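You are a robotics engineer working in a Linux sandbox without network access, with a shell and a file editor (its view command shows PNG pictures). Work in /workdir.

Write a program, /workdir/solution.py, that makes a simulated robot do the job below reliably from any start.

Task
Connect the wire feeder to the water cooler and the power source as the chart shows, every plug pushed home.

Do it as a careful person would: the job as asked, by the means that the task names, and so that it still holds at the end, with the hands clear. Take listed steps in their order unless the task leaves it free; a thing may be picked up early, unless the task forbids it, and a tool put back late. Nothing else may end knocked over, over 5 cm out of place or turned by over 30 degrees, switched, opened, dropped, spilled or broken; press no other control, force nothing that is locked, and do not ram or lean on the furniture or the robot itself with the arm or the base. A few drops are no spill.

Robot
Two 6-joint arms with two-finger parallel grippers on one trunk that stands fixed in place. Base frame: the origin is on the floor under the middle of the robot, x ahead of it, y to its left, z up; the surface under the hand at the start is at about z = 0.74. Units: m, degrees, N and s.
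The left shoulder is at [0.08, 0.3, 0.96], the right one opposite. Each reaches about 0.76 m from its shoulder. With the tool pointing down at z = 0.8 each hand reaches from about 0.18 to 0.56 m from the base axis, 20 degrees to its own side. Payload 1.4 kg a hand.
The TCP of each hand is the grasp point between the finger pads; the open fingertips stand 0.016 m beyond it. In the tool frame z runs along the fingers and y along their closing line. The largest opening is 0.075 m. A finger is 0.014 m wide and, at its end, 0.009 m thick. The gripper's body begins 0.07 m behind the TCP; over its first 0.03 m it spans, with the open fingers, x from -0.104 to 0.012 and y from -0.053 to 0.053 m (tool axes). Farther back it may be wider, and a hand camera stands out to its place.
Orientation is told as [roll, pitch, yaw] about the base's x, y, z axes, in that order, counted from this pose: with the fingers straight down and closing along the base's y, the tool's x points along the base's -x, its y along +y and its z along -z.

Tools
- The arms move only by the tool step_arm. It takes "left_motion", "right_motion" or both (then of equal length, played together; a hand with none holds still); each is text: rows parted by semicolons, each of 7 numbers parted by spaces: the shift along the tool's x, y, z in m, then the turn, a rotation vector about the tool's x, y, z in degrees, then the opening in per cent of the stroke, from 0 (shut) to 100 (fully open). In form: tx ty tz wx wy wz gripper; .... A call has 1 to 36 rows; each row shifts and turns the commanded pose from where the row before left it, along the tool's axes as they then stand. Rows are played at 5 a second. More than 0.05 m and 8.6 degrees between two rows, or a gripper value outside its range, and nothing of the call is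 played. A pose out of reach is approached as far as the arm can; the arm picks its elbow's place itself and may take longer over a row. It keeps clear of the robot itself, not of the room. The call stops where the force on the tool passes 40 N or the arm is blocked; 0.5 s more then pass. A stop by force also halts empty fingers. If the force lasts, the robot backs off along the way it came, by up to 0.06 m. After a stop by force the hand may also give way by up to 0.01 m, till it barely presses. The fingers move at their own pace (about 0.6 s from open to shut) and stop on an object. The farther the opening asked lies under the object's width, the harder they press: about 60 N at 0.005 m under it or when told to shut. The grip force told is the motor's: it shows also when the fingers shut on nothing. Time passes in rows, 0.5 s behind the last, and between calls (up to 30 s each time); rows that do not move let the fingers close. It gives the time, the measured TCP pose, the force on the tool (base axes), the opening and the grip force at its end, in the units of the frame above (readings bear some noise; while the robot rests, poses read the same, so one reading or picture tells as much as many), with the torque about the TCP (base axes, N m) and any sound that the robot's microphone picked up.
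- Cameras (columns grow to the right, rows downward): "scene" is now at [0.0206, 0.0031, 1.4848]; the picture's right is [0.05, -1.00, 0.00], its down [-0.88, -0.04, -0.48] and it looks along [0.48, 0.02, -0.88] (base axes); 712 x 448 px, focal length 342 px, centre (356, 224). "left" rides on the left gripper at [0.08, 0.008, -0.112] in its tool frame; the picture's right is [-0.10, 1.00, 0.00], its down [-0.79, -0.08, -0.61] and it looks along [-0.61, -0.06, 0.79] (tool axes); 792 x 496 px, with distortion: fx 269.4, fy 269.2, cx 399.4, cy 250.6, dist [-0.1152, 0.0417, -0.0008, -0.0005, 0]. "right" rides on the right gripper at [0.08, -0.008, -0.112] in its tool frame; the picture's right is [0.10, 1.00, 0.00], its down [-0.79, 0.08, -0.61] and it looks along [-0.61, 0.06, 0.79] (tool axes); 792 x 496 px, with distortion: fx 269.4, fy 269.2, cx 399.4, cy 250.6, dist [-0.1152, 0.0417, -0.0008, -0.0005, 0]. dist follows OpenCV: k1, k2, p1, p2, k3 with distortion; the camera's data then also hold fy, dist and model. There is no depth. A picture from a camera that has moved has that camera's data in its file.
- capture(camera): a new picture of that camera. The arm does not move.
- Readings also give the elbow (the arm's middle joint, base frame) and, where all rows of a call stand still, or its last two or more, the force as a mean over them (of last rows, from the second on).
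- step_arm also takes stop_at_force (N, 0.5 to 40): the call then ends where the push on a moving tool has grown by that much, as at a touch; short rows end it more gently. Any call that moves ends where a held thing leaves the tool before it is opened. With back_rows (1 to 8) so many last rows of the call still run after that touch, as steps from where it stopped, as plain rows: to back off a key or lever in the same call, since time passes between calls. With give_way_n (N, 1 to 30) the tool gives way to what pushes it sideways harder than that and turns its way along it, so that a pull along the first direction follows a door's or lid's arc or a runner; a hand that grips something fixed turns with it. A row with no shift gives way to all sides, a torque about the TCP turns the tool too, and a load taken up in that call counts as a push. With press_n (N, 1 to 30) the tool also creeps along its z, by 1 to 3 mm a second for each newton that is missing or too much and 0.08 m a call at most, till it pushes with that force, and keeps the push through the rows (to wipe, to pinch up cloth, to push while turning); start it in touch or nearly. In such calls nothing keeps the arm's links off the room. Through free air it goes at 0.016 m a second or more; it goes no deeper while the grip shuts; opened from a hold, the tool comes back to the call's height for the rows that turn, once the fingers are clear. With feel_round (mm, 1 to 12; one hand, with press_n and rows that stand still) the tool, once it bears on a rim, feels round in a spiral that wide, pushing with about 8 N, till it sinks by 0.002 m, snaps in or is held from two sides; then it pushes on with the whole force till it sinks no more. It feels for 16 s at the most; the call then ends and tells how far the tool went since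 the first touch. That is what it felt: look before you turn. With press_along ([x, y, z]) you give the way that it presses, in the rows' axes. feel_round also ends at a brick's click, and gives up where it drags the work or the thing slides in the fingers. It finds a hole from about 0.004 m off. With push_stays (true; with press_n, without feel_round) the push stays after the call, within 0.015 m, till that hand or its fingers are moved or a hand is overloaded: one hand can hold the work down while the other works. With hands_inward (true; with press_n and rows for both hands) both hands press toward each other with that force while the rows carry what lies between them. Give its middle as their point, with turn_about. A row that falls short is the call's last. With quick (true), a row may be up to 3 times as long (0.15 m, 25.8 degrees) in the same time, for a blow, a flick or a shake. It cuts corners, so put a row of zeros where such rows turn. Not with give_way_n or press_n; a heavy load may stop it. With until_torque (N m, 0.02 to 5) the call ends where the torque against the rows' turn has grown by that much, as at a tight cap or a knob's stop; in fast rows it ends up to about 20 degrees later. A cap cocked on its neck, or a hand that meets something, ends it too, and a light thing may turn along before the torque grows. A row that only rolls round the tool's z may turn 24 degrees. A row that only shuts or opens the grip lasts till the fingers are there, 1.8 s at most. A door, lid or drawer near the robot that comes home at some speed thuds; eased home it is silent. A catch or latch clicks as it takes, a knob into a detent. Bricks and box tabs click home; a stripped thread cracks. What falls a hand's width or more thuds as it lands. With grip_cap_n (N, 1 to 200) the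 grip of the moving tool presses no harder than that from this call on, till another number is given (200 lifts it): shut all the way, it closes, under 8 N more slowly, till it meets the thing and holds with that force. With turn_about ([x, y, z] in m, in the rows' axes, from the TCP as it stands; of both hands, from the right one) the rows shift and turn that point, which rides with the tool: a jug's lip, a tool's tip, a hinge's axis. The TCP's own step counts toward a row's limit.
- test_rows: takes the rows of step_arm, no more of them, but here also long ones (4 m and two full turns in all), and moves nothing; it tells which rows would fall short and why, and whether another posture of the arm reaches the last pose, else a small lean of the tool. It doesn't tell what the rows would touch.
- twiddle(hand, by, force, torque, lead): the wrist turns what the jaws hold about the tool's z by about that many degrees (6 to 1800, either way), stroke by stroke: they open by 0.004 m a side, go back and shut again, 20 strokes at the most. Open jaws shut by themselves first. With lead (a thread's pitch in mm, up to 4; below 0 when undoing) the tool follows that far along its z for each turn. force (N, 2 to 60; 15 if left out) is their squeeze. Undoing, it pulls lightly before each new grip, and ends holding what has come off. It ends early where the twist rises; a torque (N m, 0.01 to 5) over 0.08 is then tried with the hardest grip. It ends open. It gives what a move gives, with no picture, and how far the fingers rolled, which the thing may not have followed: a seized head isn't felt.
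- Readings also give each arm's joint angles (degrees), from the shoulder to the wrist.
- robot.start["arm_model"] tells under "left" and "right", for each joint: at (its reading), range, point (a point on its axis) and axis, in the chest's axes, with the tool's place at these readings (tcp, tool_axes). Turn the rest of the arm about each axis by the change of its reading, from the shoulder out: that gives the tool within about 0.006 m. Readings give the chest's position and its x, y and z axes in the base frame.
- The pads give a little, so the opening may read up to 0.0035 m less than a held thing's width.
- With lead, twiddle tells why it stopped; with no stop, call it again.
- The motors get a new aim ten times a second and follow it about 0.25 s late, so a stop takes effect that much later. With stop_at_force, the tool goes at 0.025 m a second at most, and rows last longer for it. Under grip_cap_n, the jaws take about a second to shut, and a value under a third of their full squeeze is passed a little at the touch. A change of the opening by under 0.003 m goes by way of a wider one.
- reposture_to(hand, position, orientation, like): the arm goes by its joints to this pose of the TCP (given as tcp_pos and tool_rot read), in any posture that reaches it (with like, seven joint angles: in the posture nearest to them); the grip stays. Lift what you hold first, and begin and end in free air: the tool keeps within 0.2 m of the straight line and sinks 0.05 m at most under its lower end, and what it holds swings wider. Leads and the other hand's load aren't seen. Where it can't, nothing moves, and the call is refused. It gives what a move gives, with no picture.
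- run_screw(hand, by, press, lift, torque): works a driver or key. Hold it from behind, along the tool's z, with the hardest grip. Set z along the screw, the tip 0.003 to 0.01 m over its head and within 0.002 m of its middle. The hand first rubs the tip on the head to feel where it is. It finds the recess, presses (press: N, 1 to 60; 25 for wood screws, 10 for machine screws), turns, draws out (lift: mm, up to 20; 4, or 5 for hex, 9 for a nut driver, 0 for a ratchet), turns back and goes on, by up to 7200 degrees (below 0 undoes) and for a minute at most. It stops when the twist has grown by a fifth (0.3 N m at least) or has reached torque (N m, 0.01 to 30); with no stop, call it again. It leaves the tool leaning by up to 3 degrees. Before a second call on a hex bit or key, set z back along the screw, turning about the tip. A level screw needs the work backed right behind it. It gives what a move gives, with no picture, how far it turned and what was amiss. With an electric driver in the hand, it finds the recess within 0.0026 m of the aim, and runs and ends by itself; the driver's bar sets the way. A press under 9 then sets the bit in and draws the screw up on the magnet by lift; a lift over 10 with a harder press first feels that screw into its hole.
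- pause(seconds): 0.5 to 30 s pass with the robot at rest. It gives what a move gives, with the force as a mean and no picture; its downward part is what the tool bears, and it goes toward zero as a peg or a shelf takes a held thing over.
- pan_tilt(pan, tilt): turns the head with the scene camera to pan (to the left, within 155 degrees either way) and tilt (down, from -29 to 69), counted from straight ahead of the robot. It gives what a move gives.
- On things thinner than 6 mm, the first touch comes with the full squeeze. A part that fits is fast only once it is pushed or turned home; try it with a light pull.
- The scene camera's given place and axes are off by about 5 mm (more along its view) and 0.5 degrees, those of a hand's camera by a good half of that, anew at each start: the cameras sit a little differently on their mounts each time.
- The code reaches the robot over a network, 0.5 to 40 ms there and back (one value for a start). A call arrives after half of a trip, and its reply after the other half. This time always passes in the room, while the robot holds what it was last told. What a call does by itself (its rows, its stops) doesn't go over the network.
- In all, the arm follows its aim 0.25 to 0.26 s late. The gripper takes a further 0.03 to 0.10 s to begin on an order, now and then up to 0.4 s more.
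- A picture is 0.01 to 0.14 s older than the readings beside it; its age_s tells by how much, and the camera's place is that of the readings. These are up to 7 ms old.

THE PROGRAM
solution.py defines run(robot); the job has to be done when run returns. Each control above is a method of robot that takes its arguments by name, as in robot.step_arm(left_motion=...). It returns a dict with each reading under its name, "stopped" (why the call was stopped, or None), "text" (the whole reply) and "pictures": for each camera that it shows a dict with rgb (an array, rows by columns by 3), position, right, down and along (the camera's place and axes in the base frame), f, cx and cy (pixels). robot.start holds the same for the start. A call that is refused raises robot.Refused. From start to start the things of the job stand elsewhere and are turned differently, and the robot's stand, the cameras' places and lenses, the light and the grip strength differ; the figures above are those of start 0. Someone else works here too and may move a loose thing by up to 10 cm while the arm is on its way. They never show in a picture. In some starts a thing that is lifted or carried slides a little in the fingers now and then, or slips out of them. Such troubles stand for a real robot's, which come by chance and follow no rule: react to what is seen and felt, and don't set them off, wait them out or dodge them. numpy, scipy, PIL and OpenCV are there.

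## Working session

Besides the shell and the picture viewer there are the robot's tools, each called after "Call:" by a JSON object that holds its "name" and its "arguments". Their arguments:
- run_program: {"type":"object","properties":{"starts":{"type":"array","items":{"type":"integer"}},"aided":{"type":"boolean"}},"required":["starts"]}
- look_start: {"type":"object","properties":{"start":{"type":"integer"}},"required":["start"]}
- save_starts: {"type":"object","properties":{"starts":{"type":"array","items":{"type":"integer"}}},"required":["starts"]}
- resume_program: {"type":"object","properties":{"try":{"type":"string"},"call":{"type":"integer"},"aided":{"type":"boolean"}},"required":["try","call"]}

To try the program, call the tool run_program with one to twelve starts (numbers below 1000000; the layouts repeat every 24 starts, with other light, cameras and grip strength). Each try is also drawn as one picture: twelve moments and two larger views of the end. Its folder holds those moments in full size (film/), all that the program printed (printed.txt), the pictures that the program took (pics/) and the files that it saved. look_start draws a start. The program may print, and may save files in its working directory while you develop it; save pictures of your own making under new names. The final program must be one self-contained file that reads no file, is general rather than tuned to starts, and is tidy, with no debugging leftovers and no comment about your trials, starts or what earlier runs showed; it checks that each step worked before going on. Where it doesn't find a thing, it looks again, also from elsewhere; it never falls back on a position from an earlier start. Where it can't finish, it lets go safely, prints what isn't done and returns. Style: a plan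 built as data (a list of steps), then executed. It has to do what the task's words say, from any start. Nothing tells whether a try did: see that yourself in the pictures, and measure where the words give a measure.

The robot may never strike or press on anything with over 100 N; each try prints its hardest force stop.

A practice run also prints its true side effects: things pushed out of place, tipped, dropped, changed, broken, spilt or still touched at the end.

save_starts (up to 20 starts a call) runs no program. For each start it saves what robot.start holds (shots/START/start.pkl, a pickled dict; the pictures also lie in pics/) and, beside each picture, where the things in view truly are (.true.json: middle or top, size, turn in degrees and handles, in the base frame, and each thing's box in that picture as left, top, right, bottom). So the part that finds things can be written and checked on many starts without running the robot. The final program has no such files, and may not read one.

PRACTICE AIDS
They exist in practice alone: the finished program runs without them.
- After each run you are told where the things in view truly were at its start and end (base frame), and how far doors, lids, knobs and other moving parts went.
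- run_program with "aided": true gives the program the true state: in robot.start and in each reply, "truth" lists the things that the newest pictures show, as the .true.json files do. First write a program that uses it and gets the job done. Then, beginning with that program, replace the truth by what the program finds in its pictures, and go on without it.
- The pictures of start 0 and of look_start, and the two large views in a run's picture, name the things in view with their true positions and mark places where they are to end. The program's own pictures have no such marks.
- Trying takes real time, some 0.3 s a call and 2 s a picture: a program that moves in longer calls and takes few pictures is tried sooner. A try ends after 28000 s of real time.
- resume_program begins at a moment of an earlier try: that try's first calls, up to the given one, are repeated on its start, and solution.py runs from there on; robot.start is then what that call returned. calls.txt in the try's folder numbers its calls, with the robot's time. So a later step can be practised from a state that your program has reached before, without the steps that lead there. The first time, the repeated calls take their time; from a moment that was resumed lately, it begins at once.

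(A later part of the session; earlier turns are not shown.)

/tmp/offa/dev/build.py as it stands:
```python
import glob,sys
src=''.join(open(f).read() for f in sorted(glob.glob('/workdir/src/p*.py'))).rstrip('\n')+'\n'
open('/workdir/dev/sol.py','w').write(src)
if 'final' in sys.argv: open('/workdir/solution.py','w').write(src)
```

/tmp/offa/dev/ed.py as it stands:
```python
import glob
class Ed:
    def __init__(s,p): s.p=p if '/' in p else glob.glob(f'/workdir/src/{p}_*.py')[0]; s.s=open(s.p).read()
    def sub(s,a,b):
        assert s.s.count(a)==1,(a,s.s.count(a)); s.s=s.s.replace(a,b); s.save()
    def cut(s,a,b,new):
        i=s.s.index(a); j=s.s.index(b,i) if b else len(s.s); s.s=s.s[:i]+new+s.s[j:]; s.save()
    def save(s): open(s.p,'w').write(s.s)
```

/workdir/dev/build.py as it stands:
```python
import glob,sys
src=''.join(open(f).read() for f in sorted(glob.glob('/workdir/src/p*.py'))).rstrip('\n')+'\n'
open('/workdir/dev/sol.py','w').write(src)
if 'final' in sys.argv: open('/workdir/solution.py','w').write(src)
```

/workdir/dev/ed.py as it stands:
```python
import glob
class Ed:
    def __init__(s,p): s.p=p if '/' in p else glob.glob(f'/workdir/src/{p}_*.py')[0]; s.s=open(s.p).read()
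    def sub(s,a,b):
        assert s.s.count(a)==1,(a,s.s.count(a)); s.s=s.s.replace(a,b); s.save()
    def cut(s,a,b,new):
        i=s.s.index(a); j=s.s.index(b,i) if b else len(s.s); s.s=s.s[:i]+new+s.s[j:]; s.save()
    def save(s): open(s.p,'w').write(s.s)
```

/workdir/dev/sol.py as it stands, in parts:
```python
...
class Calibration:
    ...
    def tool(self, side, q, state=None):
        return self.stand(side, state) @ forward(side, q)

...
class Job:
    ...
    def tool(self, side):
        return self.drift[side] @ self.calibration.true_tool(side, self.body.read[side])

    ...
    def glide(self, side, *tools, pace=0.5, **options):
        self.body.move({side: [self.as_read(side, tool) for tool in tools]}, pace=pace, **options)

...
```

```bash
cd /workdir; python3 - <<'E'
import sys; sys.path.insert(0,'dev')
from ed import Ed
e=Ed('p7')
e.sub('''        """Lowers the tool to a pose, or till it bears on something."""''','''        """Lowers the tool to a pose, or till it bears on something. The joints' friction can feel like a touch, so it tries twice."""''')
e.sub('''        with suppress(Snag):
            self.glide(side, tool, pace=0.1, stop_at_force=15)
''','''        for _ in range(2):
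            if self.tool(side).at[2] > tool.at[2] + 0.006:
                with suppress(Snag):
                    self.glide(side, tool, pace=0.1, stop_at_force=15)
''')
E
python3 dev/build.py; sed -n 40,330p src/p1_model.py
```

```text
    """A machine. Places on its front panel are in mm: to the right of its middle, and above its
    lower row of sockets."""
    width: float
    depth: float
    top: float
    paint: str
    sockets: dict
    screws: tuple
    band: tuple
    prints: tuple = ()
    knobs: tuple = ()


MACHINES = {
    "cooler": Design(0.17, 0.24, 0.94, "blue", {"blue": (-40, 0), "red": (40, 0)},
                     screws=(72, -33, 99.5), band=(-78, 78, 111, 137),
                     prints=tuple((-56, 56, v - 2.3, v + 2.3) for v in (56, 65, 74.2, 83.3, 92.3))),
    "feeder": Design(0.29, 0.27, 0.94, "",
                     {"blue": (-110, 0), "red": (-55, 60), "green": (0, 0), "grey": (55, 60),
                      "black": (110, 0)},
                     screws=(131, -33, 99), band=(-136.5, 136.5, 110, 136.5)),
    "power": Design(0.20, 0.30, 0.96, "red", {"green": (-62, 0), "grey": (0, 60), "black": (62, 0)},
                    screws=(86, -33, 118), band=(-92, 92, 127.7, 155),
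                    prints=((-75.6, -31.4, 95.3, 116.4),), knobs=((56, 103),)),
}
RING_RADIUS = 19.3 * MM


@dataclass
class Lead:
    """A lead and how its plugs are held. The parts of a plug run from its tip backward, each as
    (start, end, radius at the start, radius at the end, look) in mm; the last is the cable. The rear is the
    radius of what looks dark when the thickest part is seen from behind."""
    parts: tuple
    radius: float
    rear: float
    pin: float
    hold_at: float
    lean: float

    @property
    def length(self):
        return self.parts[-1][0] * MM

    @property
    def body(self):
        """From where to where, behind the tip, the plug's thickest part runs."""
        return np.array(max(self.parts, key=lambda part: part[2])[:2]) * MM

    @property
    def cable_radius(self):
        return self.parts[-1][2] * MM

    @property
    def look(self):
        return self.parts[-1][4]


def hose(colour):
    return Lead(((0, 14, 3.5, 3.5, "brass"), (14, 23, 8.3, 8.3, "brass"), (23, 56, 9, 9, colour),
                 (56, 68, 4.5, 4.5, colour)), 9 * MM, 9 * MM, 14 * MM, 53 * MM, 47 * DEG)


LEADS = {
    "blue": hose("blue"),
    "red": hose("red"),
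    "green": hose("green"),
    "grey": Lead(((0, 14, 8.5, 8.5, "neutral"), (14, 46, 11.7, 11.7, "light"), (46, 62, 8.5, 6, "dark"),
                  (62, 74, 4.5, 4.5, "light")), 12 * MM, 9.2 * MM, 14 * MM, 50 * MM, 48.5 * DEG),
    "black": Lead(((0, 20, 6, 6, "brass"), (20, 64, 12.5, 12.5, "dark"), (64, 82, 9.7, 6.5, "dark"),
                   (82, 94, 5, 5, "dark")), 13 * MM, 12.6 * MM, 20 * MM, 62 * MM, 46 * DEG),
}
CABLE_LENGTH = 0.444
STIFF_END = 0.04  # so much of a cable goes straight on from where it is held
BEND_LENGTH = 0.105  # along so much of a hanging cable its slant falls to a third

# ------------------------------------------------------------------------------ geometry


def unit(v):
    return v / np.linalg.norm(v, axis=-1, keepdims=True)


def wrapped(angle):
    return (angle + np.pi) % (2 * np.pi) - np.pi


def spin(axis, angle):
    """Rotation matrices about one coordinate axis."""
    angle = np.asarray(angle, float)
    i, j = (axis + 1) % 3, (axis + 2) % 3
    m = np.zeros(angle.shape + (3, 3))
    m[..., axis, axis] = 1
    m[..., i, i] = m[..., j, j] = np.cos(angle)
    m[..., j, i] = np.sin(angle)
    m[..., i, j] = -np.sin(angle)
    return m


def turn(vector):
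    return Rotation.from_rotvec(vector).as_matrix()


def turn_vector(matrix):
    return Rotation.from_matrix(matrix).as_rotvec()


def apply(axes, v):
    return (axes @ np.asarray(v, float)[..., None])[..., 0]


def grid(*ranges):
    """All combinations of the given values, one to a row."""
    return np.stack(np.meshgrid(*ranges, indexing="ij"), -1).reshape(-1, len(ranges))


@dataclass
class Pose:
    """A place and three axes (the matrix's columns), or an array of them."""
    at: np.ndarray
    axes: np.ndarray

    def __post_init__(self):
        if self.at.shape != self.axes.shape[:-1]:
            shape = np.broadcast_shapes(self.at.shape, self.axes.shape[:-1])
            self.at, self.axes = np.broadcast_to(self.at, shape), np.broadcast_to(self.axes, shape + (3,))

    def __matmul__(self, other):
        return Pose(self.at + apply(self.axes, other.at), self.axes @ other.axes)

    def __getitem__(self, index):
        return Pose(self.at[index], self.axes[index])

    def inverse(self):
        back = np.swapaxes(self.axes, -1, -2)
        return Pose(-apply(back, self.at), back)

    def points(self, local):
        return self.at[..., None, :] + np.asarray(local, float) @ np.swapaxes(self.axes, -1, -2)

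    def moved(self, shift):
        return Pose(self.at + shift, self.axes)

    def nudged(self, twist):
        """Shifted and turned by six numbers in its own axes."""
        return self @ Pose(np.asarray(twist, float)[..., :3], turn(np.asarray(twist, float)[..., 3:]))

    def toward(self, other, share):
        share = np.asarray(share, float)[..., None]
        return Pose(self.at + share * (other.at - self.at),
                    self.axes @ turn(share * turn_vector(self.axes.T @ other.axes)))

    @property
    def ahead(self):
        return self.axes[..., 0]

    @property
    def heading(self):
        return np.arctan2(self.axes[..., 1, 0], self.axes[..., 0, 0])


def distances(points, others):
    """From each point to each of the others."""
    squares = np.square(points).sum(-1)[..., None] + np.square(others).sum(-1) - 2 * points @ others.T
    return np.sqrt(squares.clip(0))


def level(x, y, z, heading):
    x, y, z, heading = np.broadcast_arrays(x, y, z, heading)
    return Pose(np.stack([x, y, z], -1).astype(float), spin(2, heading))


def on_panel(places):
    """Panel places (mm) in the panel's frame, whose x points into the machine."""
    places = np.asarray(places, float) * MM
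    return np.stack([0 * places[..., 0], -places[..., 0], places[..., 1]], -1)


def tool_axes(heading, lean, roll=0.0):
    """Fingers down, leaning toward the heading and rolled about it; the jaws close across it."""
    return spin(2, heading) @ spin(0, roll) @ spin(1, np.pi - np.asarray(lean, float))


@dataclass
class Box:
    pose: Pose
    low: tuple
    high: tuple

    def distance(self, points):
        middle, half = np.add(self.high, self.low) / 2, np.subtract(self.high, self.low) / 2
        out = np.abs((points - self.pose.at) @ self.pose.axes - middle) - half
        return np.linalg.norm(np.maximum(out, 0), axis=-1) + np.minimum(out.max(-1), 0)

    def hit_by(self, origin, rays):
        """How far each ray goes before it enters the box (infinite if it misses)."""
        origin = (origin - self.pose.at) @ self.pose.axes
        rays = rays @ self.pose.axes + 1e-9
        a, b = (self.low - origin) / rays, (self.high - origin) / rays
        enter, leave = np.minimum(a, b).max(-1), np.maximum(a, b).min(-1)
        return np.where((enter < leave) & (enter > 0), enter, np.inf)


# ------------------------------------------------------------------------------ the robot

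SIDES = {"left": 1, "right": -1}
STROKE = 0.075
UPPER_ARM, FOREARM, FOREARM_BEND, WRIST_LINK = 0.26405, 0.25224, 13.76 * DEG, 0.0741
WRIST_TO_TCP = np.array([0.0441, 0.0, 0.1662])
JOINT_RANGE = np.array([[-140, 140], [-88, 118], [21, 175], [-88, 88], [2, 178], [-118, 118]]) * DEG
JOINT_STIFFNESS = np.array([400, 400, 400, 20, 20, 20])
BASE = level(0, 0, 0, 0)
TRUNK = (Box(BASE, (-0.09, -0.44, 0.805), (0.16, 0.44, 0.862)),
         Box(BASE, (-0.12, -0.12, 0.0), (0.10, 0.12, 0.81)),
         Box(BASE, (-0.12, -0.05, 0.86), (0.03, 0.05, 1.40)))
NEAR_TRUNK = 0.215  # a plug that lies nearer than this can catch under the trunk
SHOULDERS = tuple(Box(level(0.06, 0.3 * way, 0.86, 0), (-0.05, -0.05, 0), (0.06, 0.05, 0.1)) for way in (-1, 1))

# Balls (x, y, z, radius in mm, tool frame) that fill one finger, from its pad, and the gripper.
FINGER_BALLS = MM * np.array([
    (0, 4, 11, 7), (-2, 7, -10, 9), (-22, 6, -10, 8), (-4, 12, -36, 12), (-28, 12, -36, 12),
    (-50, 8, -34, 9), (-1, 17, -56, 9), (-45, 17, -56, 9), (-70, 8, -47, 8), (-93, 5, -56, 8),
    (-93, 18, -56, 8)])
GRIPPER_BALLS = MM * np.array(
    [(x, y, -74, 11) for x in (-6, -35, -64, -92) for y in (-43, -15, 15, 43)]
    + [(-88, 0, -92, 16), (-44, 0, -105, 30), (-44, 0, -140, 30), (-44, 0, -175, 30),
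       (20, 0, -118, 8), (50, 0, -118, 8), (85, 0, -118, 16)])
WRIST_BALLS = MM * np.array(
    [(x, 22 * np.cos(a), 22 * np.sin(a), 16) for x in (-60, -88) for a in np.arange(6) * np.pi / 3]
    + [(-45, 0, -40, 22), (0, -15, -74, 36), (0, 15, -74, 36)])


def skeleton(side, q):
    """The shoulder, the forearm's frame at the elbow, the wrist's frame and the tool."""
    q1, q2, q3, q4, q5, q6 = np.moveaxis(np.asarray(q, float), -1, 0)
    plane = spin(2, -q1)
    shoulder = np.array([0.06, 0.3 * SIDES[side], 0.96]) + 0.02 * plane[..., 0]
    elbow = Pose(shoulder + UPPER_ARM * (plane @ spin(1, q2))[..., 2], plane @ spin(1, q2 + q3))
    wrist_axes = plane @ spin(1, q2 + q3 + q4)
    wrist = Pose(elbow.at + FOREARM * (plane @ spin(1, q2 + q3 - FOREARM_BEND))[..., 2]
                 + WRIST_LINK * wrist_axes[..., 2], wrist_axes)
    axes = wrist_axes @ spin(0, np.pi / 2 - q5) @ spin(2, -q6)
    return shoulder, elbow, wrist, Pose(wrist.at + axes @ WRIST_TO_TCP, axes)


def forward(side, q):
    return skeleton(side, q)[-1]


def backward(side, tool):
    """The joint angles for a tool pose, elbow up. Where it is too far away, the elbow is stretched beyond its range."""
    wrist = tool.at - tool.axes @ WRIST_TO_TCP - [0.06, 0.3 * SIDES[side], 0.96]
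    azimuth = np.arctan2(wrist[..., 1], wrist[..., 0])
    m = spin(2, -azimuth) @ tool.axes
    pitch = np.arctan2(m[..., 0, 2], m[..., 2, 2])
    out = np.hypot(wrist[..., 0], wrist[..., 1]) - 0.02 - WRIST_LINK * np.sin(pitch)
    up = wrist[..., 2] - WRIST_LINK * np.cos(pitch)
    bend = np.arccos(np.clip((out ** 2 + up ** 2 - UPPER_ARM ** 2 - FOREARM ** 2) / (2 * UPPER_ARM * FOREARM), -1, 1))
    q2 = np.arctan2(out, up) - np.arctan2(FOREARM * np.sin(bend), UPPER_ARM + FOREARM * np.cos(bend))
    q3 = bend + FOREARM_BEND
    return np.stack([-azimuth, q2, q3, wrapped(pitch - q2 - q3), np.pi / 2 + np.arcsin(np.clip(m[..., 1, 2], -1, 1)),
                     -np.arctan2(m[..., 1, 0], m[..., 1, 1])], -1)


def overstretched(q):
    return q[..., 2] < FOREARM_BEND + 1e-6


def hand_balls(opening):
    finger = FINGER_BALLS + [0, opening / 2, 0, 0]
    return np.vstack([finger, finger * [1, -1, 1, 1], GRIPPER_BALLS])


def arm_balls(side, q, opening):
    """Centres and radii of balls that fill an arm: the hand's first, the upper arm's last."""
    shoulder, elbow, wrist, tool = skeleton(side, q)
    hand = hand_balls(opening)
    forearm = [(-0.06, 0, z) for z in (0.2, 0.15, 0.1, 0.05)] + [(-0.02, 0, 0)]
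    upper = shoulder[..., None, :] + np.array([[0.8], [0.6], [0.4], [0.2]]) * (elbow.at - shoulder)[..., None, :]
    centres = [tool.points(hand[:, :3]), wrist.points(WRIST_BALLS[:, :3]), elbow.points(forearm), upper]
    radii = [hand[:, 3], WRIST_BALLS[:, 3], [0.035, 0.035, 0.038, 0.055, 0.068], [0.04] * 4]
    return np.concatenate(centres, -2), np.concatenate(radii)
```

```bash
cd /workdir; cat src/p3_calib.py
```

```text
# ------------------------------------------------------------------------------ machines and calibration


def panel_edges(design):
    """The dark-to-bright edges on a front panel, as pairs of points in the panel's frame."""
    def circle(u, v, radius, count):
        angle = 2 * np.pi * (np.arange(count)[:, None] + [0, 0.01]) / count
        return on_panel(np.stack([u + radius * np.cos(angle), v + radius * np.sin(angle)], -1))

    def line(*corners):
        return outline(on_panel(corners), 8 * MM)

    across, low, high = design.screws
    edges = [circle(u, v, RING_RADIUS / MM, 24) for u, v in design.sockets.values()]
    edges += [circle(u, v, 3.3, 8) for u in (-across, across) for v in (low, high)]
    edges += [line((a, c), (b, c), (b, d), (a, d), (a, c)) for a, b, c, d in design.prints]
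    a, b, c, _ = design.band
    edges.append(line((a, c), (b, c)))
    if design.paint:
        edges.append(line((a, c), (b, c), (b, -39), (a, -39), (a, c))[round((b - a) / 8):])
    return np.vstack(edges)


def panel_probes(design, from_above):
    """Points on a machine, in its panel's frame, by the look that they have."""
    probes = {look: [] for look in ("blue", "red", "green", "ink", "paper")}
    for colour, place in design.sockets.items():
        if colour != "grey":
            probes[colour if colour != "black" else "ink"] += list(on_panel(place + grid((-9, 9), (-9, 9))))
    a, b, c, d = design.band
    probes["ink"] += list(on_panel(grid(np.linspace(a + 6, b - 6, 6), [c + 3, d - 3])))
    probes["paper"] += list(on_panel(grid(np.linspace(a + 15, b - 15, 5), [-29])))
    probes["paper"] += list(on_panel(grid([a + 8, b - 8], [30, 70])))
    if from_above and design.paint:
        half = design.width / 2 - 0.02
        probes[design.paint] += list(grid((0.02, 0.08, 0.14), (-half, half), [design.top - SOCKET_ROW]))
    return {look: np.array(points) for look, points in probes.items() if points}


EDGES = {name: panel_edges(design) for name, design in MACHINES.items()}


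def panel_at(places):
    """The frames of panels at places given as (x, y, heading)."""
    return level(places[..., 0], places[..., 1], SOCKET_ROW, places[..., 2])


def machine_match(view, name, evidence, panels):
    """How much the picture looks like a machine with its panel at these poses in the camera's frame."""
    total = 0
    for look, points in panel_probes(MACHINES[name], view.camera == "scene").items():
        uv, inside = view.pixels(panels.points(points))
        total = total + (sample(evidence[look], uv) * inside).sum(-1)
    return total


class Calibration:
    """A Kalman filter for the machines' places and for the errors of the cameras and the joints.

    An arm's errors are those of its six joints, and that of its hand's place in the first posture.
    """

    SLOTS = {"cooler": slice(0, 3), "feeder": slice(3, 6), "power": slice(6, 9), "scene": slice(9, 15),
             "left": slice(15, 24), "right": slice(24, 33)}
    MACHINE_SPREAD = [0.02, 0.02, 5 * DEG]
    SCENE_SPREAD = [0.004, 0.004, 0.008, 0.6 * DEG, 0.6 * DEG, 0.6 * DEG]
    ARM_SAG = [0, 0.5 * DEG, 0.7 * DEG, 0, 0, 0, 0.001, 0, -0.002]
    ARM_SPREAD = [0.5 * DEG, 0.5 * DEG, 0.6 * DEG, 3 * DEG, 2 * DEG, 3.5 * DEG, 0.003, 0.003, 0.003]
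    ARM_TILT = spin(1, -0.9 * DEG)
    PICTURE_SPREAD = [0.0012] * 3 + [0.35 * DEG] * 3
    MOUNT_SPREAD = np.array([0.003, 0.003, 0.005, 0.2 * DEG, 0.2 * DEG, 0.2 * DEG])

    def __init__(self, first_tools, mounts):
        self.first_tool = dict(first_tools)
        self.first_joints = {side: backward(side, tool) for side, tool in first_tools.items()}
        self.told_mount, self.mount = dict(mounts), dict(mounts)
        self.state = np.r_[np.zeros(15), self.ARM_SAG * 2]
        self.covariance = np.diag(np.square(self.MACHINE_SPREAD * 3 + self.SCENE_SPREAD + self.ARM_SPREAD * 2))

    def panel(self, name, state=None):
        return panel_at((self.state if state is None else state)[self.SLOTS[name]])

    @property
    def front(self):
        """The frame of the bench: in front of the feeder's middle, in line with the cooler's panel."""
        feeder, cooler = self.panel("feeder"), self.panel("cooler")
        middle = feeder.toward(cooler, 0.5)
        return middle @ level((middle.inverse() @ cooler).at[0], (middle.inverse() @ feeder).at[1], 0, 0)

    def socket(self, name, colour):
        """The socket's mouth; x points into it."""
        return self.panel(name) @ Pose(on_panel(MACHINES[name].sockets[colour]), np.eye(3))

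    def stand(self, side, state=None):
        """The frame in which an arm's model holds."""
        error = (self.state if state is None else state)[self.SLOTS[side]]
        hand = forward(side, self.first_joints[side] + error[:6]).at
        return Pose(self.first_tool[side].at + error[6:] - self.ARM_TILT @ hand, self.ARM_TILT)

    def true_joints(self, side, read, state=None):
        return backward(side, read) + (self.state if state is None else state)[self.SLOTS[side]][:6]

    def read_joints(self, side, q):
        return q - self.state[self.SLOTS[side]][:6]

    def tool(self, side, q, state=None):
        return self.stand(side, state) @ forward(side, q)

    def joints(self, side, tool):
        return backward(side, self.stand(side).inverse() @ tool)

    def true_tool(self, side, read, state=None):
        return self.tool(side, self.true_joints(side, read, state), state)

    def read_tool(self, side, tool):
        return forward(side, self.read_joints(side, self.joints(side, tool)))

    def balls(self, side, q, opening):
        centres, radii = arm_balls(side, q, opening)
        return self.stand(side).points(centres), radii

    def camera(self, view, state=None):
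        side = view.camera
        if side == "scene":
            return view.read.nudged((self.state if state is None else state)[self.SLOTS[side]])
        return self.true_tool(side, view.read @ self.told_mount[side].inverse(), state) @ self.mount[side]

    def fit_mount(self, view, opening):
        """Finds where a hand's camera really sits from the outline of its open fingers."""
        finger = outline(FINGER_OUTLINE + [0, opening / 2, 0], 3.5 * MM)
        edges = np.vstack([finger[:, ::-1], finger * [1, -1, 1]])
        told = self.told_mount[view.camera]

        def edges_at(x):
            mount = told.nudged(x)
            return (edges - mount.at) @ mount.axes

        fits = [fit_edges(view, edges_at, np.diag(self.MOUNT_SPREAD ** -2), np.r_[x, y, 0, 0, 0, 0], (8, 6, 4, 3, 2))
                for x, y in grid((-0.002, 0.002), (-0.002, 0.002))]
        x, _, matched, _ = max(fits, key=lambda fit: fit[2])
        if matched > 0.6 * len(edges):
            self.mount[view.camera] = told.nudged(x)
        return matched > 0.6 * len(edges)

    def fitted(self, view, name, guess, spans):
        """Fits a machine's place to a picture. Returns how many of its edge points match, how many are in view, and the place."""
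        def edges_at(x):
            return (view.pose.inverse() @ panel_at(guess + x)).points(EDGES[name])

        x, _, matched, visible = fit_edges(view, edges_at, np.diag(np.power(self.MACHINE_SPREAD, -2)), np.zeros(3), spans, view.robot)
        return matched, visible, guess + x

    def put_machine(self, name, place):
        slot = self.SLOTS[name]
        self.state[slot] = place
        self.covariance[slot], self.covariance[:, slot] = 0, 0
        self.covariance[slot, slot] = np.diag(np.square(self.MACHINE_SPREAD))

    def find_machines(self, view):
        """Looks anew, in the head camera's picture, for each machine that is not where it is thought to be."""
        evidence = view.evidence(view.robot, 0.2)
        spans = (4, 3, 2, 2)
        for name, way in (("feeder", 0), ("cooler", 1), ("power", -1)):
            def score(places):
                return machine_match(view, name, evidence, view.pose.inverse() @ panel_at(places))

            matched = self.fitted(view, name, self.state[self.SLOTS[name]], spans)[0]
            if matched < 0.6 * len(EDGES[name]):
                starts = self.places_beside_feeder(name, way) if way else grid(
                    np.arange(0.2, 0.75, 0.012), np.arange(-0.55, 0.55, 0.015), np.arange(-60, 61, 8) * DEG)
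                best = starts[np.argsort(-score(starts))[:60]]
                guesses = [climb(score, some, [0.008, 0.008, 3 * DEG])[0] for some in (best, *best[::12])]
                better, _, place = max((self.fitted(view, name, guess, spans) for guess in guesses), key=lambda fit: fit[0])
                if better > 1.2 * matched:
                    self.put_machine(name, place)

    def follow(self, view, name):
        """Notes where a machine has got to if a picture shows that it has been nudged. Returns whether it has."""
        last = self.state[self.SLOTS[name]].copy()
        matched, visible, _ = self.fitted(view, name, last, (2,))
        if visible < 50 or matched > 0.55 * visible:
            return False
        nudges = grid((-0.01, 0, 0.01), (-0.01, 0, 0.01), np.array([-5, 0, 5]) * DEG)
        better, _, place = max((self.fitted(view, name, last + nudge, (8, 6, 4, 3, 2)) for nudge in nudges), key=lambda fit: fit[0])
        nudged = better > max(1.5 * matched, 0.55 * visible)
        if nudged:
            self.put_machine(name, place)
        return nudged

    def places_beside_feeder(self, name, way):
        feeder = self.panel("feeder")
        apart = (MACHINES["feeder"].width + MACHINES[name].width) / 2
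        near = grid(np.arange(-0.12, 0.12, 0.008), way * (apart + np.arange(0, 0.18, 0.008)), np.arange(-24, 25, 4) * DEG)
        return np.column_stack([feeder.points(near * [1, 1, 0])[:, :2], near[:, 2] + feeder.heading])

    def update(self, view, hidden, wide=False):
        """Fits the panels in a picture. On success the picture's pose and the calibration are corrected."""
        spread = np.array(self.PICTURE_SPREAD) * (0.3 if view.camera == "scene" else 3 if wide else 1)
        prior = np.diag(np.r_[np.zeros(33), spread ** 2])
        prior[:33, :33] = self.covariance
        view.pose = self.camera(view)
        shown = {}
        for name, edges in EDGES.items():
            panel = self.panel(name)
            facing = unit(panel.points(edges[:, 0]) - view.pose.at) @ panel.ahead > 0.2
            shown[name] = edges[facing & (view.project(panel.points(edges[:, 0]))[1] | wide)]
        if sum(len(edges) for edges in shown.values()) < 40:
            return False

        def camera_at(x):
            return self.camera(view, self.state + x[:33]).nudged(x[33:])

        def edges_at(x):
            back = camera_at(x).inverse()
            return np.vstack([(back @ self.panel(name, self.state + x[:33])).points(edges)
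                              for name, edges in shown.items()])

        start = self.rough_fit(view, camera_at, prior) if wide else np.zeros(39)
        spans = (4, 3, 3, 2, 2) if view.camera == "scene" else (10, 8, 6, 4, 3, 2, 2)
        x, information, matched, visible = fit_edges(view, edges_at, np.linalg.inv(prior), start, spans, hidden)
        if matched < max(30, 0.4 * visible) or x @ np.linalg.solve(prior, x) > 60:
            return False
        view.pose = camera_at(x)
        self.state = self.state + x[:33]
        self.covariance = np.linalg.inv(information)[:33, :33] + np.diag([0.0003 ** 2] * 33)
        return True

    def rough_fit(self, view, camera_at, prior):
        """A first guess for update from the panels' colours, while the joints' errors are still unknown."""
        back = view.pose.inverse()
        changes = [back @ camera_at(1e-5 * e) for e in np.eye(39)]
        slope = np.array([np.r_[change.at, turn_vector(change.axes)] for change in changes]).T / 1e-5
        root = np.linalg.cholesky(slope @ prior @ slope.T)
        evidence = view.evidence(view.robot, 0.2)

        def score(x):
            cameras = view.pose.nudged(x @ root.T).inverse()
            return (sum(machine_match(view, name, evidence, cameras @ self.panel(name)) for name in MACHINES)
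                    - 0.3 * (x ** 2).sum(1))

        best, _ = climb(score, 1.3 * RANDOM.normal(size=(3000, 6)), 0.35, rounds=9, brood=40)
        return prior @ slope.T @ np.linalg.solve(root.T, best)

    def boxes(self, seated):
        """The machines with their handles and knobs, and the plugs that sit in them with the start of their cables."""
        boxes = []
        for colour, name in seated:
            lead = LEADS[colour]
            boxes.append(Box(self.socket(name, colour), (lead.pin - lead.length - STIFF_END, -lead.radius, -lead.radius),
                             (0, lead.radius, lead.radius)))
        for name, design in MACHINES.items():
            panel, half, top = self.panel(name), design.width / 2, design.top - SOCKET_ROW
            boxes.append(Box(panel, (0, -half, -0.1), (design.depth, half, top)))
            boxes.append(Box(panel, (0.04, -0.015, top), (design.depth - 0.04, 0.015, top + 0.045)))
            for knob in on_panel(design.knobs) if design.knobs else ():
                boxes.append(Box(panel, knob - [0.022, 0.017, 0.017], knob + [0, 0.017, 0.017]))
        return boxes
```

```bash
cd /workdir; nproc; cat > solution.py <<'E'
import time
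def run(robot):
    t=time.time()
    for _ in range(6): robot.capture(camera='left')
    open('t.txt','w').write(f'{t:.0f} {time.time():.0f}\n')
E
```

```text
2
```

Call:
{"name": "run_program", "arguments": {"starts": [0,1,2,3,4,5,6,7,8,9], "aided": true}}

```text
start 0: the program ran to its end; ended at 0 s after 6 calls; force stops 0; side effects: none; picture: runs/044_start0/film.png
truly, at the start (base frame, m): blue hose middle [0.382, 0.149, 0.746]; blue plug middle [0.384, 0.397, 0.749], turned 178.0 degrees; blue plug middle [0.381, -0.099, 0.749], turned 176.0 degrees; red hose middle [0.323, 0.195, 0.746]; red plug middle [0.347, 0.441, 0.749], turned 172.0 degrees; red plug middle [0.299, -0.052, 0.749], turned 173.0 degrees; green hose middle [0.328, -0.118, 0.746]; green plug middle [0.336, 0.13, 0.749], turned 177.0 degrees; green plug middle [0.32, -0.367, 0.749], turned 174.0 degrees; grey lead middle [0.246, -0.133, 0.746]; grey plug middle [0.244, 0.118, 0.752], turned -179.0 degrees; grey plug middle [0.252, -0.384, 0.752], turned 1.0 degrees; black lead middle [0.176, 0.014, 0.748]; black plug middle [0.179, 0.275, 0.753], turned -1.0 degrees; black plug middle [0.174, -0.247, 0.753], turned 180.0 degrees; water cooler middle [0.56, 0.3, 0.861], turned -90.0 degrees
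truly, at the end (base frame, m): blue hose middle [0.382, 0.149, 0.746]; blue plug middle [0.384, 0.397, 0.749], turned 178.0 degrees; blue plug middle [0.381, -0.099, 0.749], turned 176.0 degrees; red hose middle [0.323, 0.195, 0.746]; red plug middle [0.347, 0.441, 0.749], turned 172.0 degrees; red plug middle [0.299, -0.052, 0.749], turned 173.0 degrees; green hose middle [0.328, -0.118, 0.746]; green plug middle [0.336, 0.13, 0.749], turned 177.0 degrees; green plug middle [0.32, -0.367, 0.749], turned 174.0 degrees; grey lead middle [0.246, -0.133, 0.746]; grey plug middle [0.244, 0.118, 0.752], turned -179.0 degrees; grey plug middle [0.252, -0.384, 0.752], turned 1.0 degrees; black lead middle [0.176, 0.014, 0.748]; black plug middle [0.179, 0.275, 0.753], turned -1.0 degrees; black plug middle [0.174, -0.247, 0.753], turned 180.0 degrees; water cooler middle [0.56, 0.3, 0.861], turned -90.0 degrees

start 1: the program ran to its end; ended at 0 s after 6 calls; force stops 0; side effects: none; picture: runs/044_start1/film.png
truly, at the start (base frame, m): blue hose middle [0.431, 0.104, 0.746]; blue plug middle [0.42, 0.352, 0.749], turned -179.0 degrees; blue plug middle [0.441, -0.144, 0.749], turned 178.0 degrees; red hose middle [0.346, 0.027, 0.746]; red plug middle [0.358, 0.274, 0.749], turned 175.0 degrees; red plug middle [0.334, -0.221, 0.749], turned 176.0 degrees; green hose middle [0.359, -0.133, 0.746]; green plug middle [0.366, 0.115, 0.749], turned 8.0 degrees; green plug middle [0.351, -0.382, 0.749], turned 178.0 degrees; grey lead middle [0.301, -0.054, 0.746]; grey plug middle [0.305, 0.197, 0.752], turned 180.0 degrees; grey plug middle [0.301, -0.305, 0.752], turned 0.0 degrees; black lead middle [0.235, 0.0, 0.748]; black plug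 middle [0.241, 0.26, 0.753], turned -2.0 degrees; black plug middle [0.229, -0.261, 0.753], turned 179.0 degrees; water cooler middle [0.61, 0.25, 0.861], turned -90.0 degrees
truly, at the end (base frame, m): blue hose middle [0.431, 0.104, 0.746]; blue plug middle [0.42, 0.352, 0.749], turned -179.0 degrees; blue plug middle [0.441, -0.144, 0.749], turned 178.0 degrees; red hose middle [0.346, 0.027, 0.746]; red plug middle [0.358, 0.274, 0.749], turned 175.0 degrees; red plug middle [0.334, -0.221, 0.749], turned 176.0 degrees; green hose middle [0.359, -0.133, 0.746]; green plug middle [0.366, 0.115, 0.749], turned 8.0 degrees; green plug middle [0.351, -0.382, 0.749], turned 178.0 degrees; grey lead middle [0.301, -0.054, 0.746]; grey plug middle [0.305, 0.197, 0.752], turned 180.0 degrees; grey plug middle [0.301, -0.305, 0.752], turned 0.0 degrees; black lead middle [0.235, 0.0, 0.748]; black plug middle [0.241, 0.26, 0.753], turned -2.0 degrees; black plug middle [0.229, -0.261, 0.753], turned 179.0 degrees; water cooler middle [0.61, 0.25, 0.861], turned -90.0 degrees

start 2: the program ran to its end; ended at 0 s after 6 calls; force stops 0; side effects: none; picture: runs/044_start2/film.png
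truly, at the start (base frame, m): blue hose middle [0.465, 0.042, 0.746]; blue plug middle [0.466, 0.29, 0.749], turned 2.0 degrees; blue plug middle [0.449, -0.205, 0.749], turned 176.0 degrees; red hose middle [0.342, 0.0, 0.746]; red plug middle [0.368, 0.247, 0.749], turned 169.0 degrees; red plug middle [0.316, -0.247, 0.749], turned 172.0 degrees; green hose middle [0.359, -0.273, 0.746]; green plug middle [0.361, -0.025, 0.749], turned 174.0 degrees; green plug middle [0.357, -0.522, 0.749], turned 178.0 degrees; grey lead middle [0.296, -0.244, 0.746]; grey plug middle [0.3, 0.007, 0.752], turned 180.0 degrees; grey plug middle [0.295, -0.495, 0.752], turned 0.0 degrees; black lead middle [0.258, -0.119, 0.748]; black plug middle [0.278, 0.142, 0.753], turned -5.0 degrees; black plug middle [0.238, -0.379, 0.753], turned 176.0 degrees; water cooler middle [0.602, 0.133, 0.861], turned -89.0 degrees
truly, at the end (base frame, m): blue hose middle [0.465, 0.042, 0.746]; blue plug middle [0.466, 0.29, 0.749], turned 2.0 degrees; blue plug middle [0.449, -0.205, 0.749], turned 176.0 degrees; red hose middle [0.342, 0.0, 0.746]; red plug middle [0.368, 0.247, 0.749], turned 169.0 degrees; red plug middle [0.316, -0.247, 0.749], turned 172.0 degrees; green hose middle [0.359, -0.273, 0.746]; green plug middle [0.361, -0.025, 0.749], turned 174.0 degrees; green plug middle [0.357, -0.522, 0.749], turned 178.0 degrees; grey lead middle [0.296, -0.244, 0.746]; grey plug middle [0.3, 0.007, 0.752], turned 180.0 degrees; grey plug middle [0.295, -0.495, 0.752], turned 0.0 degrees; black lead middle [0.258, -0.119, 0.748]; black plug middle [0.278, 0.142, 0.753], turned -5.0 degrees; black plug middle [0.238, -0.379, 0.753], turned 176.0 degrees; water cooler middle [0.602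, 0.133, 0.861], turned -89.0 degrees

start 3: the program ran to its end; ended at 0 s after 6 calls; force stops 0; side effects: none; picture: runs/044_start3/film.png
truly, at the start (base frame, m): blue hose middle [0.388, 0.061, 0.748]; blue plug middle [0.316, 0.299, 0.75], turned -160.0 degrees; blue plug middle [0.45, -0.179, 0.749], turned 11.0 degrees; red hose middle [0.325, -0.009, 0.748]; red plug middle [0.422, 0.218, 0.749], turned 154.0 degrees; red plug middle [0.258, -0.248, 0.749], turned -13.0 degrees; green hose middle [0.342, 0.223, 0.752]; green plug middle [0.294, 0.467, 0.749], turned -167.0 degrees; green plug middle [0.398, -0.019, 0.749], turned 15.0 degrees; grey lead middle [0.323, -0.006, 0.746]; grey plug middle [0.297, 0.244, 0.752], turned -173.0 degrees; grey plug middle [0.343, -0.256, 0.752], turned 4.0 degrees; black lead middle [0.235, -0.14, 0.748]; black plug middle [0.232, 0.121, 0.753], turned -179.0 degrees; black plug middle [0.238, -0.401, 0.753], turned 1.0 degrees; water cooler middle [0.61, 0.25, 0.861], turned -90.0 degrees
truly, at the end (base frame, m): blue hose middle [0.388, 0.061, 0.748]; blue plug middle [0.316, 0.299, 0.75], turned -160.0 degrees; blue plug middle [0.45, -0.179, 0.749], turned 11.0 degrees; red hose middle [0.325, -0.009, 0.748]; red plug middle [0.422, 0.218, 0.749], turned 154.0 degrees; red plug middle [0.258, -0.248, 0.749], turned -13.0 degrees; green hose middle [0.342, 0.223, 0.752]; green plug middle [0.294, 0.467, 0.749], turned -167.0 degrees; green plug middle [0.398, -0.019, 0.749], turned 15.0 degrees; grey lead middle [0.323, -0.006, 0.746]; grey plug middle [0.297, 0.244, 0.752], turned -173.0 degrees; grey plug middle [0.343, -0.256, 0.752], turned 4.0 degrees; black lead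 middle [0.235, -0.14, 0.748]; black plug middle [0.232, 0.121, 0.753], turned -179.0 degrees; black plug middle [0.238, -0.401, 0.753], turned 1.0 degrees; water cooler middle [0.61, 0.25, 0.861], turned -90.0 degrees

start 4: the program ran to its end; ended at 0 s after 6 calls; force stops 0; side effects: none; picture: runs/044_start4/film.png
truly, at the start (base frame, m): blue hose middle [0.468, 0.068, 0.75]; blue plug middle [0.424, 0.312, 0.749], turned 7.0 degrees; blue plug middle [0.517, -0.175, 0.749], turned -163.0 degrees; red hose middle [0.386, -0.005, 0.746]; red plug middle [0.367, 0.242, 0.749], turned 0.0 degrees; red plug middle [0.439, -0.246, 0.749], turned -161.0 degrees; green hose middle [0.474, -0.195, 0.746]; green plug middle [0.503, 0.052, 0.749], turned 173.0 degrees; green plug middle [0.458, -0.443, 0.749], turned -2.0 degrees; grey lead middle [0.361, -0.237, 0.746]; grey plug middle [0.343, 0.013, 0.752], turned -176.0 degrees; grey plug middle [0.384, -0.488, 0.752], turned 5.0 degrees; black lead middle [0.288, -0.149, 0.748]; black plug middle [0.301, 0.112, 0.753], turned -3.0 degrees; black plug middle [0.275, -0.41, 0.753], turned 177.0 degrees; water cooler middle [0.66, 0.2, 0.861], turned -90.0 degrees
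truly, at the end (base frame, m): blue hose middle [0.468, 0.068, 0.75]; blue plug middle [0.424, 0.312, 0.749], turned 7.0 degrees; blue plug middle [0.517, -0.175, 0.749], turned -163.0 degrees; red hose middle [0.386, -0.005, 0.746]; red plug middle [0.367, 0.242, 0.749], turned 0.0 degrees; red plug middle [0.439, -0.246, 0.749], turned -161.0 degrees; green hose middle [0.474, -0.195, 0.746]; green plug middle [0.503, 0.052, 0.749], turned 173.0 degrees; green plug middle [0.458, -0.443, 0.749], turned -2.0 degrees; grey lead middle [0.361, -0.237, 0.746]; grey plug middle [0.343, 0.013, 0.752], turned -176.0 degrees; grey plug middle [0.384, -0.488, 0.752], turned 5.0 degrees; black lead middle [0.288, -0.149, 0.748]; black plug middle [0.301, 0.112, 0.753], turned -3.0 degrees; black plug middle [0.275, -0.41, 0.753], turned 177.0 degrees; water cooler middle [0.66, 0.2, 0.861], turned -90.0 degrees

start 5: the program ran to its end; ended at 0 s after 6 calls; force stops 0; side effects: none; picture: runs/044_start5/film.png
truly, at the start (base frame, m): blue hose middle [0.42, 0.037, 0.748]; blue plug middle [0.403, 0.284, 0.749], turned 4.0 degrees; blue plug middle [0.428, -0.211, 0.749], turned -179.0 degrees; red hose middle [0.317, 0.017, 0.746]; red plug middle [0.308, 0.265, 0.749], turned 177.0 degrees; red plug middle [0.325, -0.231, 0.749], turned -180.0 degrees; green hose middle [0.411, -0.127, 0.746]; green plug middle [0.462, 0.116, 0.749], turned 165.0 degrees; green plug middle [0.38, -0.373, 0.749], turned 176.0 degrees; grey lead middle [0.308, -0.217, 0.746]; grey plug middle [0.293, 0.034, 0.752], turned -176.0 degrees; grey plug middle [0.326, -0.467, 0.752], turned 4.0 degrees; black lead middle [0.248, -0.134, 0.748]; black plug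 middle [0.248, 0.127, 0.753], turned 0.0 degrees; black plug middle [0.248, -0.395, 0.753], turned -180.0 degrees; water cooler middle [0.607, 0.188, 0.861], turned -91.0 degrees
truly, at the end (base frame, m): blue hose middle [0.42, 0.037, 0.748]; blue plug middle [0.403, 0.284, 0.749], turned 4.0 degrees; blue plug middle [0.428, -0.211, 0.749], turned -179.0 degrees; red hose middle [0.317, 0.017, 0.746]; red plug middle [0.308, 0.265, 0.749], turned 177.0 degrees; red plug middle [0.325, -0.231, 0.749], turned -180.0 degrees; green hose middle [0.411, -0.127, 0.746]; green plug middle [0.462, 0.116, 0.749], turned 165.0 degrees; green plug middle [0.38, -0.373, 0.749], turned 176.0 degrees; grey lead middle [0.308, -0.217, 0.746]; grey plug middle [0.293, 0.034, 0.752], turned -176.0 degrees; grey plug middle [0.326, -0.467, 0.752], turned 4.0 degrees; black lead middle [0.248, -0.134, 0.748]; black plug middle [0.248, 0.127, 0.753], turned 0.0 degrees; black plug middle [0.248, -0.395, 0.753], turned -180.0 degrees; water cooler middle [0.607, 0.188, 0.861], turned -91.0 degrees

start 6: the program ran to its end; ended at 0 s after 6 calls; force stops 0; side effects: none; picture: runs/044_start6/film.png
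truly, at the start (base frame, m): blue hose middle [0.468, 0.241, 0.746]; blue plug middle [0.459, 0.489, 0.749], turned 4.0 degrees; blue plug middle [0.478, -0.007, 0.749], turned -178.0 degrees; red hose middle [0.313, 0.155, 0.746]; red plug middle [0.271, 0.399, 0.749], turned -171.0 degrees; red plug middle [0.359, -0.089, 0.749], turned 10.0 degrees; green hose middle [0.421, -0.09, 0.746]; green plug middle [0.459, 0.156, 0.749], turned 168.0 degrees; green plug middle [0.382, -0.336, 0.749], turned -8.0 degrees; grey lead middle [0.365, -0.044, 0.754]; grey plug middle [0.5, 0.162, 0.753], turned 145.0 degrees; grey plug middle [0.293, -0.28, 0.752], turned -9.0 degrees; black lead middle [0.244, -0.006, 0.748]; black plug middle [0.24, 0.255, 0.753], turned 0.0 degrees; black plug middle [0.248, -0.267, 0.753], turned -179.0 degrees; water cooler middle [0.594, 0.341, 0.861], turned -89.0 degrees
truly, at the end (base frame, m): blue hose middle [0.468, 0.241, 0.746]; blue plug middle [0.459, 0.489, 0.749], turned 4.0 degrees; blue plug middle [0.478, -0.007, 0.749], turned -178.0 degrees; red hose middle [0.313, 0.155, 0.746]; red plug middle [0.271, 0.399, 0.749], turned -171.0 degrees; red plug middle [0.359, -0.089, 0.749], turned 10.0 degrees; green hose middle [0.421, -0.09, 0.746]; green plug middle [0.459, 0.156, 0.749], turned 168.0 degrees; green plug middle [0.382, -0.336, 0.749], turned -8.0 degrees; grey lead middle [0.365, -0.044, 0.754]; grey plug middle [0.5, 0.162, 0.753], turned 145.0 degrees; grey plug middle [0.293, -0.28, 0.752], turned -9.0 degrees; black lead middle [0.244, -0.006, 0.748]; black plug middle [0.24, 0.255, 0.753], turned 0.0 degrees; black plug middle [0.248, -0.267, 0.753], turned -179.0 degrees; water cooler middle [0.594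, 0.341, 0.861], turned -89.0 degrees

start 7: the program ran to its end; ended at 0 s after 6 calls; force stops 0; side effects: none; picture: runs/044_start7/film.png
truly, at the start (base frame, m): blue hose middle [0.455, 0.242, 0.746]; blue plug middle [0.426, 0.488, 0.749], turned 180.0 degrees; blue plug middle [0.484, -0.005, 0.749], turned -175.0 degrees; red hose middle [0.392, 0.086, 0.746]; red plug middle [0.379, 0.333, 0.749], turned 177.0 degrees; red plug middle [0.404, -0.162, 0.749], turned -179.0 degrees; green hose middle [0.454, -0.12, 0.746]; green plug middle [0.425, 0.127, 0.749], turned -179.0 degrees; green plug middle [0.483, -0.367, 0.749], turned -175.0 degrees; grey lead middle [0.339, -0.104, 0.746]; grey plug middle [0.345, 0.147, 0.752], turned 179.0 degrees; grey plug middle [0.337, -0.355, 0.752], turned -1.0 degrees; black lead middle [0.288, -0.027, 0.748]; black plug middle [0.287, 0.235, 0.753], turned 0.0 degrees; black plug middle [0.288, -0.288, 0.753], turned -180.0 degrees; water cooler middle [0.679, 0.292, 0.861], turned -93.0 degrees
truly, at the end (base frame, m): blue hose middle [0.455, 0.242, 0.746]; blue plug middle [0.426, 0.488, 0.749], turned 180.0 degrees; blue plug middle [0.484, -0.005, 0.749], turned -175.0 degrees; red hose middle [0.392, 0.086, 0.746]; red plug middle [0.379, 0.333, 0.749], turned 177.0 degrees; red plug middle [0.404, -0.162, 0.749], turned -179.0 degrees; green hose middle [0.454, -0.12, 0.746]; green plug middle [0.425, 0.127, 0.749], turned -179.0 degrees; green plug middle [0.483, -0.367, 0.749], turned -175.0 degrees; grey lead middle [0.339, -0.104, 0.746]; grey plug middle [0.345, 0.147, 0.752], turned 179.0 degrees; grey plug middle [0.337, -0.355, 0.752], turned -1.0 degrees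; black lead middle [0.288, -0.027, 0.748]; black plug middle [0.287, 0.235, 0.753], turned 0.0 degrees; black plug middle [0.288, -0.288, 0.753], turned -180.0 degrees; water cooler middle [0.679, 0.292, 0.861], turned -93.0 degrees

start 8: the program ran to its end; ended at 0 s after 6 calls; force stops 0; side effects: none; picture: runs/044_start8/film.png
truly, at the start (base frame, m): blue hose middle [0.489, 0.124, 0.746]; blue plug middle [0.488, 0.372, 0.749], turned 178.0 degrees; blue plug middle [0.491, -0.124, 0.749], turned 177.0 degrees; red hose middle [0.413, 0.049, 0.746]; red plug middle [0.425, 0.297, 0.749], turned -3.0 degrees; red plug middle [0.4, -0.198, 0.749], turned 176.0 degrees; green hose middle [0.397, -0.024, 0.751]; green plug middle [0.321, 0.212, 0.749], turned 16.0 degrees; green plug middle [0.48, -0.258, 0.749], turned -158.0 degrees; grey lead middle [0.384, -0.138, 0.753]; grey plug middle [0.448, 0.106, 0.752], turned -16.0 degrees; grey plug middle [0.314, -0.379, 0.752], turned 166.0 degrees; black lead middle [0.292, 0.038, 0.748]; black plug middle [0.275, 0.299, 0.753], turned 3.0 degrees; black plug middle [0.308, -0.222, 0.753], turned -176.0 degrees; water cooler middle [0.658, 0.29, 0.861], turned -86.0 degrees
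truly, at the end (base frame, m): blue hose middle [0.489, 0.124, 0.746]; blue plug middle [0.488, 0.372, 0.749], turned 178.0 degrees; blue plug middle [0.491, -0.124, 0.749], turned 177.0 degrees; red hose middle [0.413, 0.049, 0.746]; red plug middle [0.425, 0.297, 0.749], turned -3.0 degrees; red plug middle [0.4, -0.198, 0.749], turned 176.0 degrees; green hose middle [0.397, -0.024, 0.751]; green plug middle [0.321, 0.212, 0.749], turned 16.0 degrees; green plug middle [0.48, -0.258, 0.749], turned -158.0 degrees; grey lead middle [0.384, -0.138, 0.753]; grey plug middle [0.448, 0.106, 0.752], turned -16.0 degrees; grey plug middle [0.314, -0.379, 0.752], turned 166.0 degrees; black lead middle [0.292, 0.038, 0.748]; black plug middle [0.275, 0.299, 0.753], turned 3.0 degrees; black plug middle [0.308, -0.222, 0.753], turned -176.0 degrees; water cooler middle [0.658, 0.29, 0.861], turned -86.0 degrees

start 9: the program ran to its end; ended at 0 s after 6 calls; force stops 0; side effects: none; picture: runs/044_start9/film.png
truly, at the start (base frame, m): blue hose middle [0.403, 0.211, 0.746]; blue plug middle [0.375, 0.458, 0.749], turned -175.0 degrees; blue plug middle [0.43, -0.035, 0.749], turned -178.0 degrees; red hose middle [0.327, 0.077, 0.746]; red plug middle [0.302, 0.323, 0.749], turned -180.0 degrees; red plug middle [0.352, -0.17, 0.749], turned -176.0 degrees; green hose middle [0.371, -0.18, 0.746]; green plug middle [0.371, 0.068, 0.749], turned 174.0 degrees; green plug middle [0.37, -0.429, 0.749], turned 178.0 degrees; grey lead middle [0.3, -0.117, 0.746]; grey plug middle [0.298, 0.134, 0.752], turned -179.0 degrees; grey plug middle [0.306, -0.368, 0.752], turned 1.0 degrees; black lead middle [0.247, -0.131, 0.748]; black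 plug middle [0.246, 0.13, 0.753], turned 0.0 degrees; black plug middle [0.248, -0.392, 0.753], turned -180.0 degrees; water cooler middle [0.61, 0.25, 0.861], turned -90.0 degrees
truly, at the end (base frame, m): blue hose middle [0.403, 0.211, 0.746]; blue plug middle [0.375, 0.458, 0.749], turned -175.0 degrees; blue plug middle [0.43, -0.035, 0.749], turned -178.0 degrees; red hose middle [0.327, 0.077, 0.746]; red plug middle [0.302, 0.323, 0.749], turned -180.0 degrees; red plug middle [0.352, -0.17, 0.749], turned -176.0 degrees; green hose middle [0.371, -0.18, 0.746]; green plug middle [0.371, 0.068, 0.749], turned 174.0 degrees; green plug middle [0.37, -0.429, 0.749], turned 178.0 degrees; grey lead middle [0.3, -0.117, 0.746]; grey plug middle [0.298, 0.134, 0.752], turned -179.0 degrees; grey plug middle [0.306, -0.368, 0.752], turned 1.0 degrees; black lead middle [0.247, -0.131, 0.748]; black plug middle [0.246, 0.13, 0.753], turned 0.0 degrees; black plug middle [0.248, -0.392, 0.753], turned -180.0 degrees; water cooler middle [0.61, 0.25, 0.861], turned -90.0 degrees
```

```bash
cd /workdir; cat runs/044_start*/t.txt; python3 dev/build.py final; python3 -m pyflakes solution.py 2>&1 | head; python3 -c "
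import ast;ast.parse(open('/workdir/solution.py').read())"; grep -n "open(\|pickle\|truth" solution.py | head
```

```text
1797910000 1797910010
1797910020 1797910031
1797910042 1797910051
1797910023 1797910033
1797910000 1797910011
1797910022 1797910033
1797910041 1797910049
1797909999 1797910009
1797910001 1797910012
1797910021 1797910033
python3.13: No module named pyflakes
```

```bash
cd /workdir; for r in 039 041; do for d in runs/${r}_start*; do echo $d $(stat -c %y $d/snap_000_look.pkl | cut -c12-19) $(stat -c %y $d/log.pkl | cut -c12-19) $(stat -c %y $d/film.png | cut -c12-19) $(grep -o 'real [0-9]* cpu [0-9]*' $d/printed.txt); done; done
```

```text
runs/039_start106 01:51:15 02:35:37 00:00:00 real 2670 cpu 238
runs/039_start66 01:51:45 02:38:18 00:00:00 real 2799 cpu 369
runs/039_start67 01:51:56 02:36:42 00:00:00 real 2697 cpu 304
runs/039_start68 01:51:10 02:36:33 00:00:00 real 2728 cpu 227
runs/039_start69 01:52:00 02:30:35 00:00:00 real 2326 cpu 240
runs/039_start70 01:51:59 02:38:07 00:00:00 real 2781 cpu 292
runs/039_start71 01:51:17 02:30:16 00:00:00 real 2345 cpu 234
runs/039_start72 01:51:16 02:36:44 00:00:00 real 2736 cpu 240
runs/041_start22 02:58:58 03:01:27 00:00:00 real 159 cpu 40
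runs/041_start66 02:58:58 03:01:22 00:00:00 real 156 cpu 35
runs/041_start67 02:59:17 03:01:43 00:00:00 real 158 cpu 34
runs/041_start70 02:58:57 03:01:13 00:00:00 real 144 cpu 39
runs/041_start72 02:59:21 03:02:07 00:00:00 real 178 cpu 42
runs/041_start94 02:59:20 03:02:05 00:00:00 real 176 cpu 44
runs/041_start96 02:58:58 03:01:46 00:00:00 real 180 cpu 41
```

```bash
cd /workdir; cmp solution.py dev/sol.py && cp solution.py old/final_a.py; md5sum solution.py
```

```text
051f72fb912a283c1c3585bd63734c3e  solution.py
```

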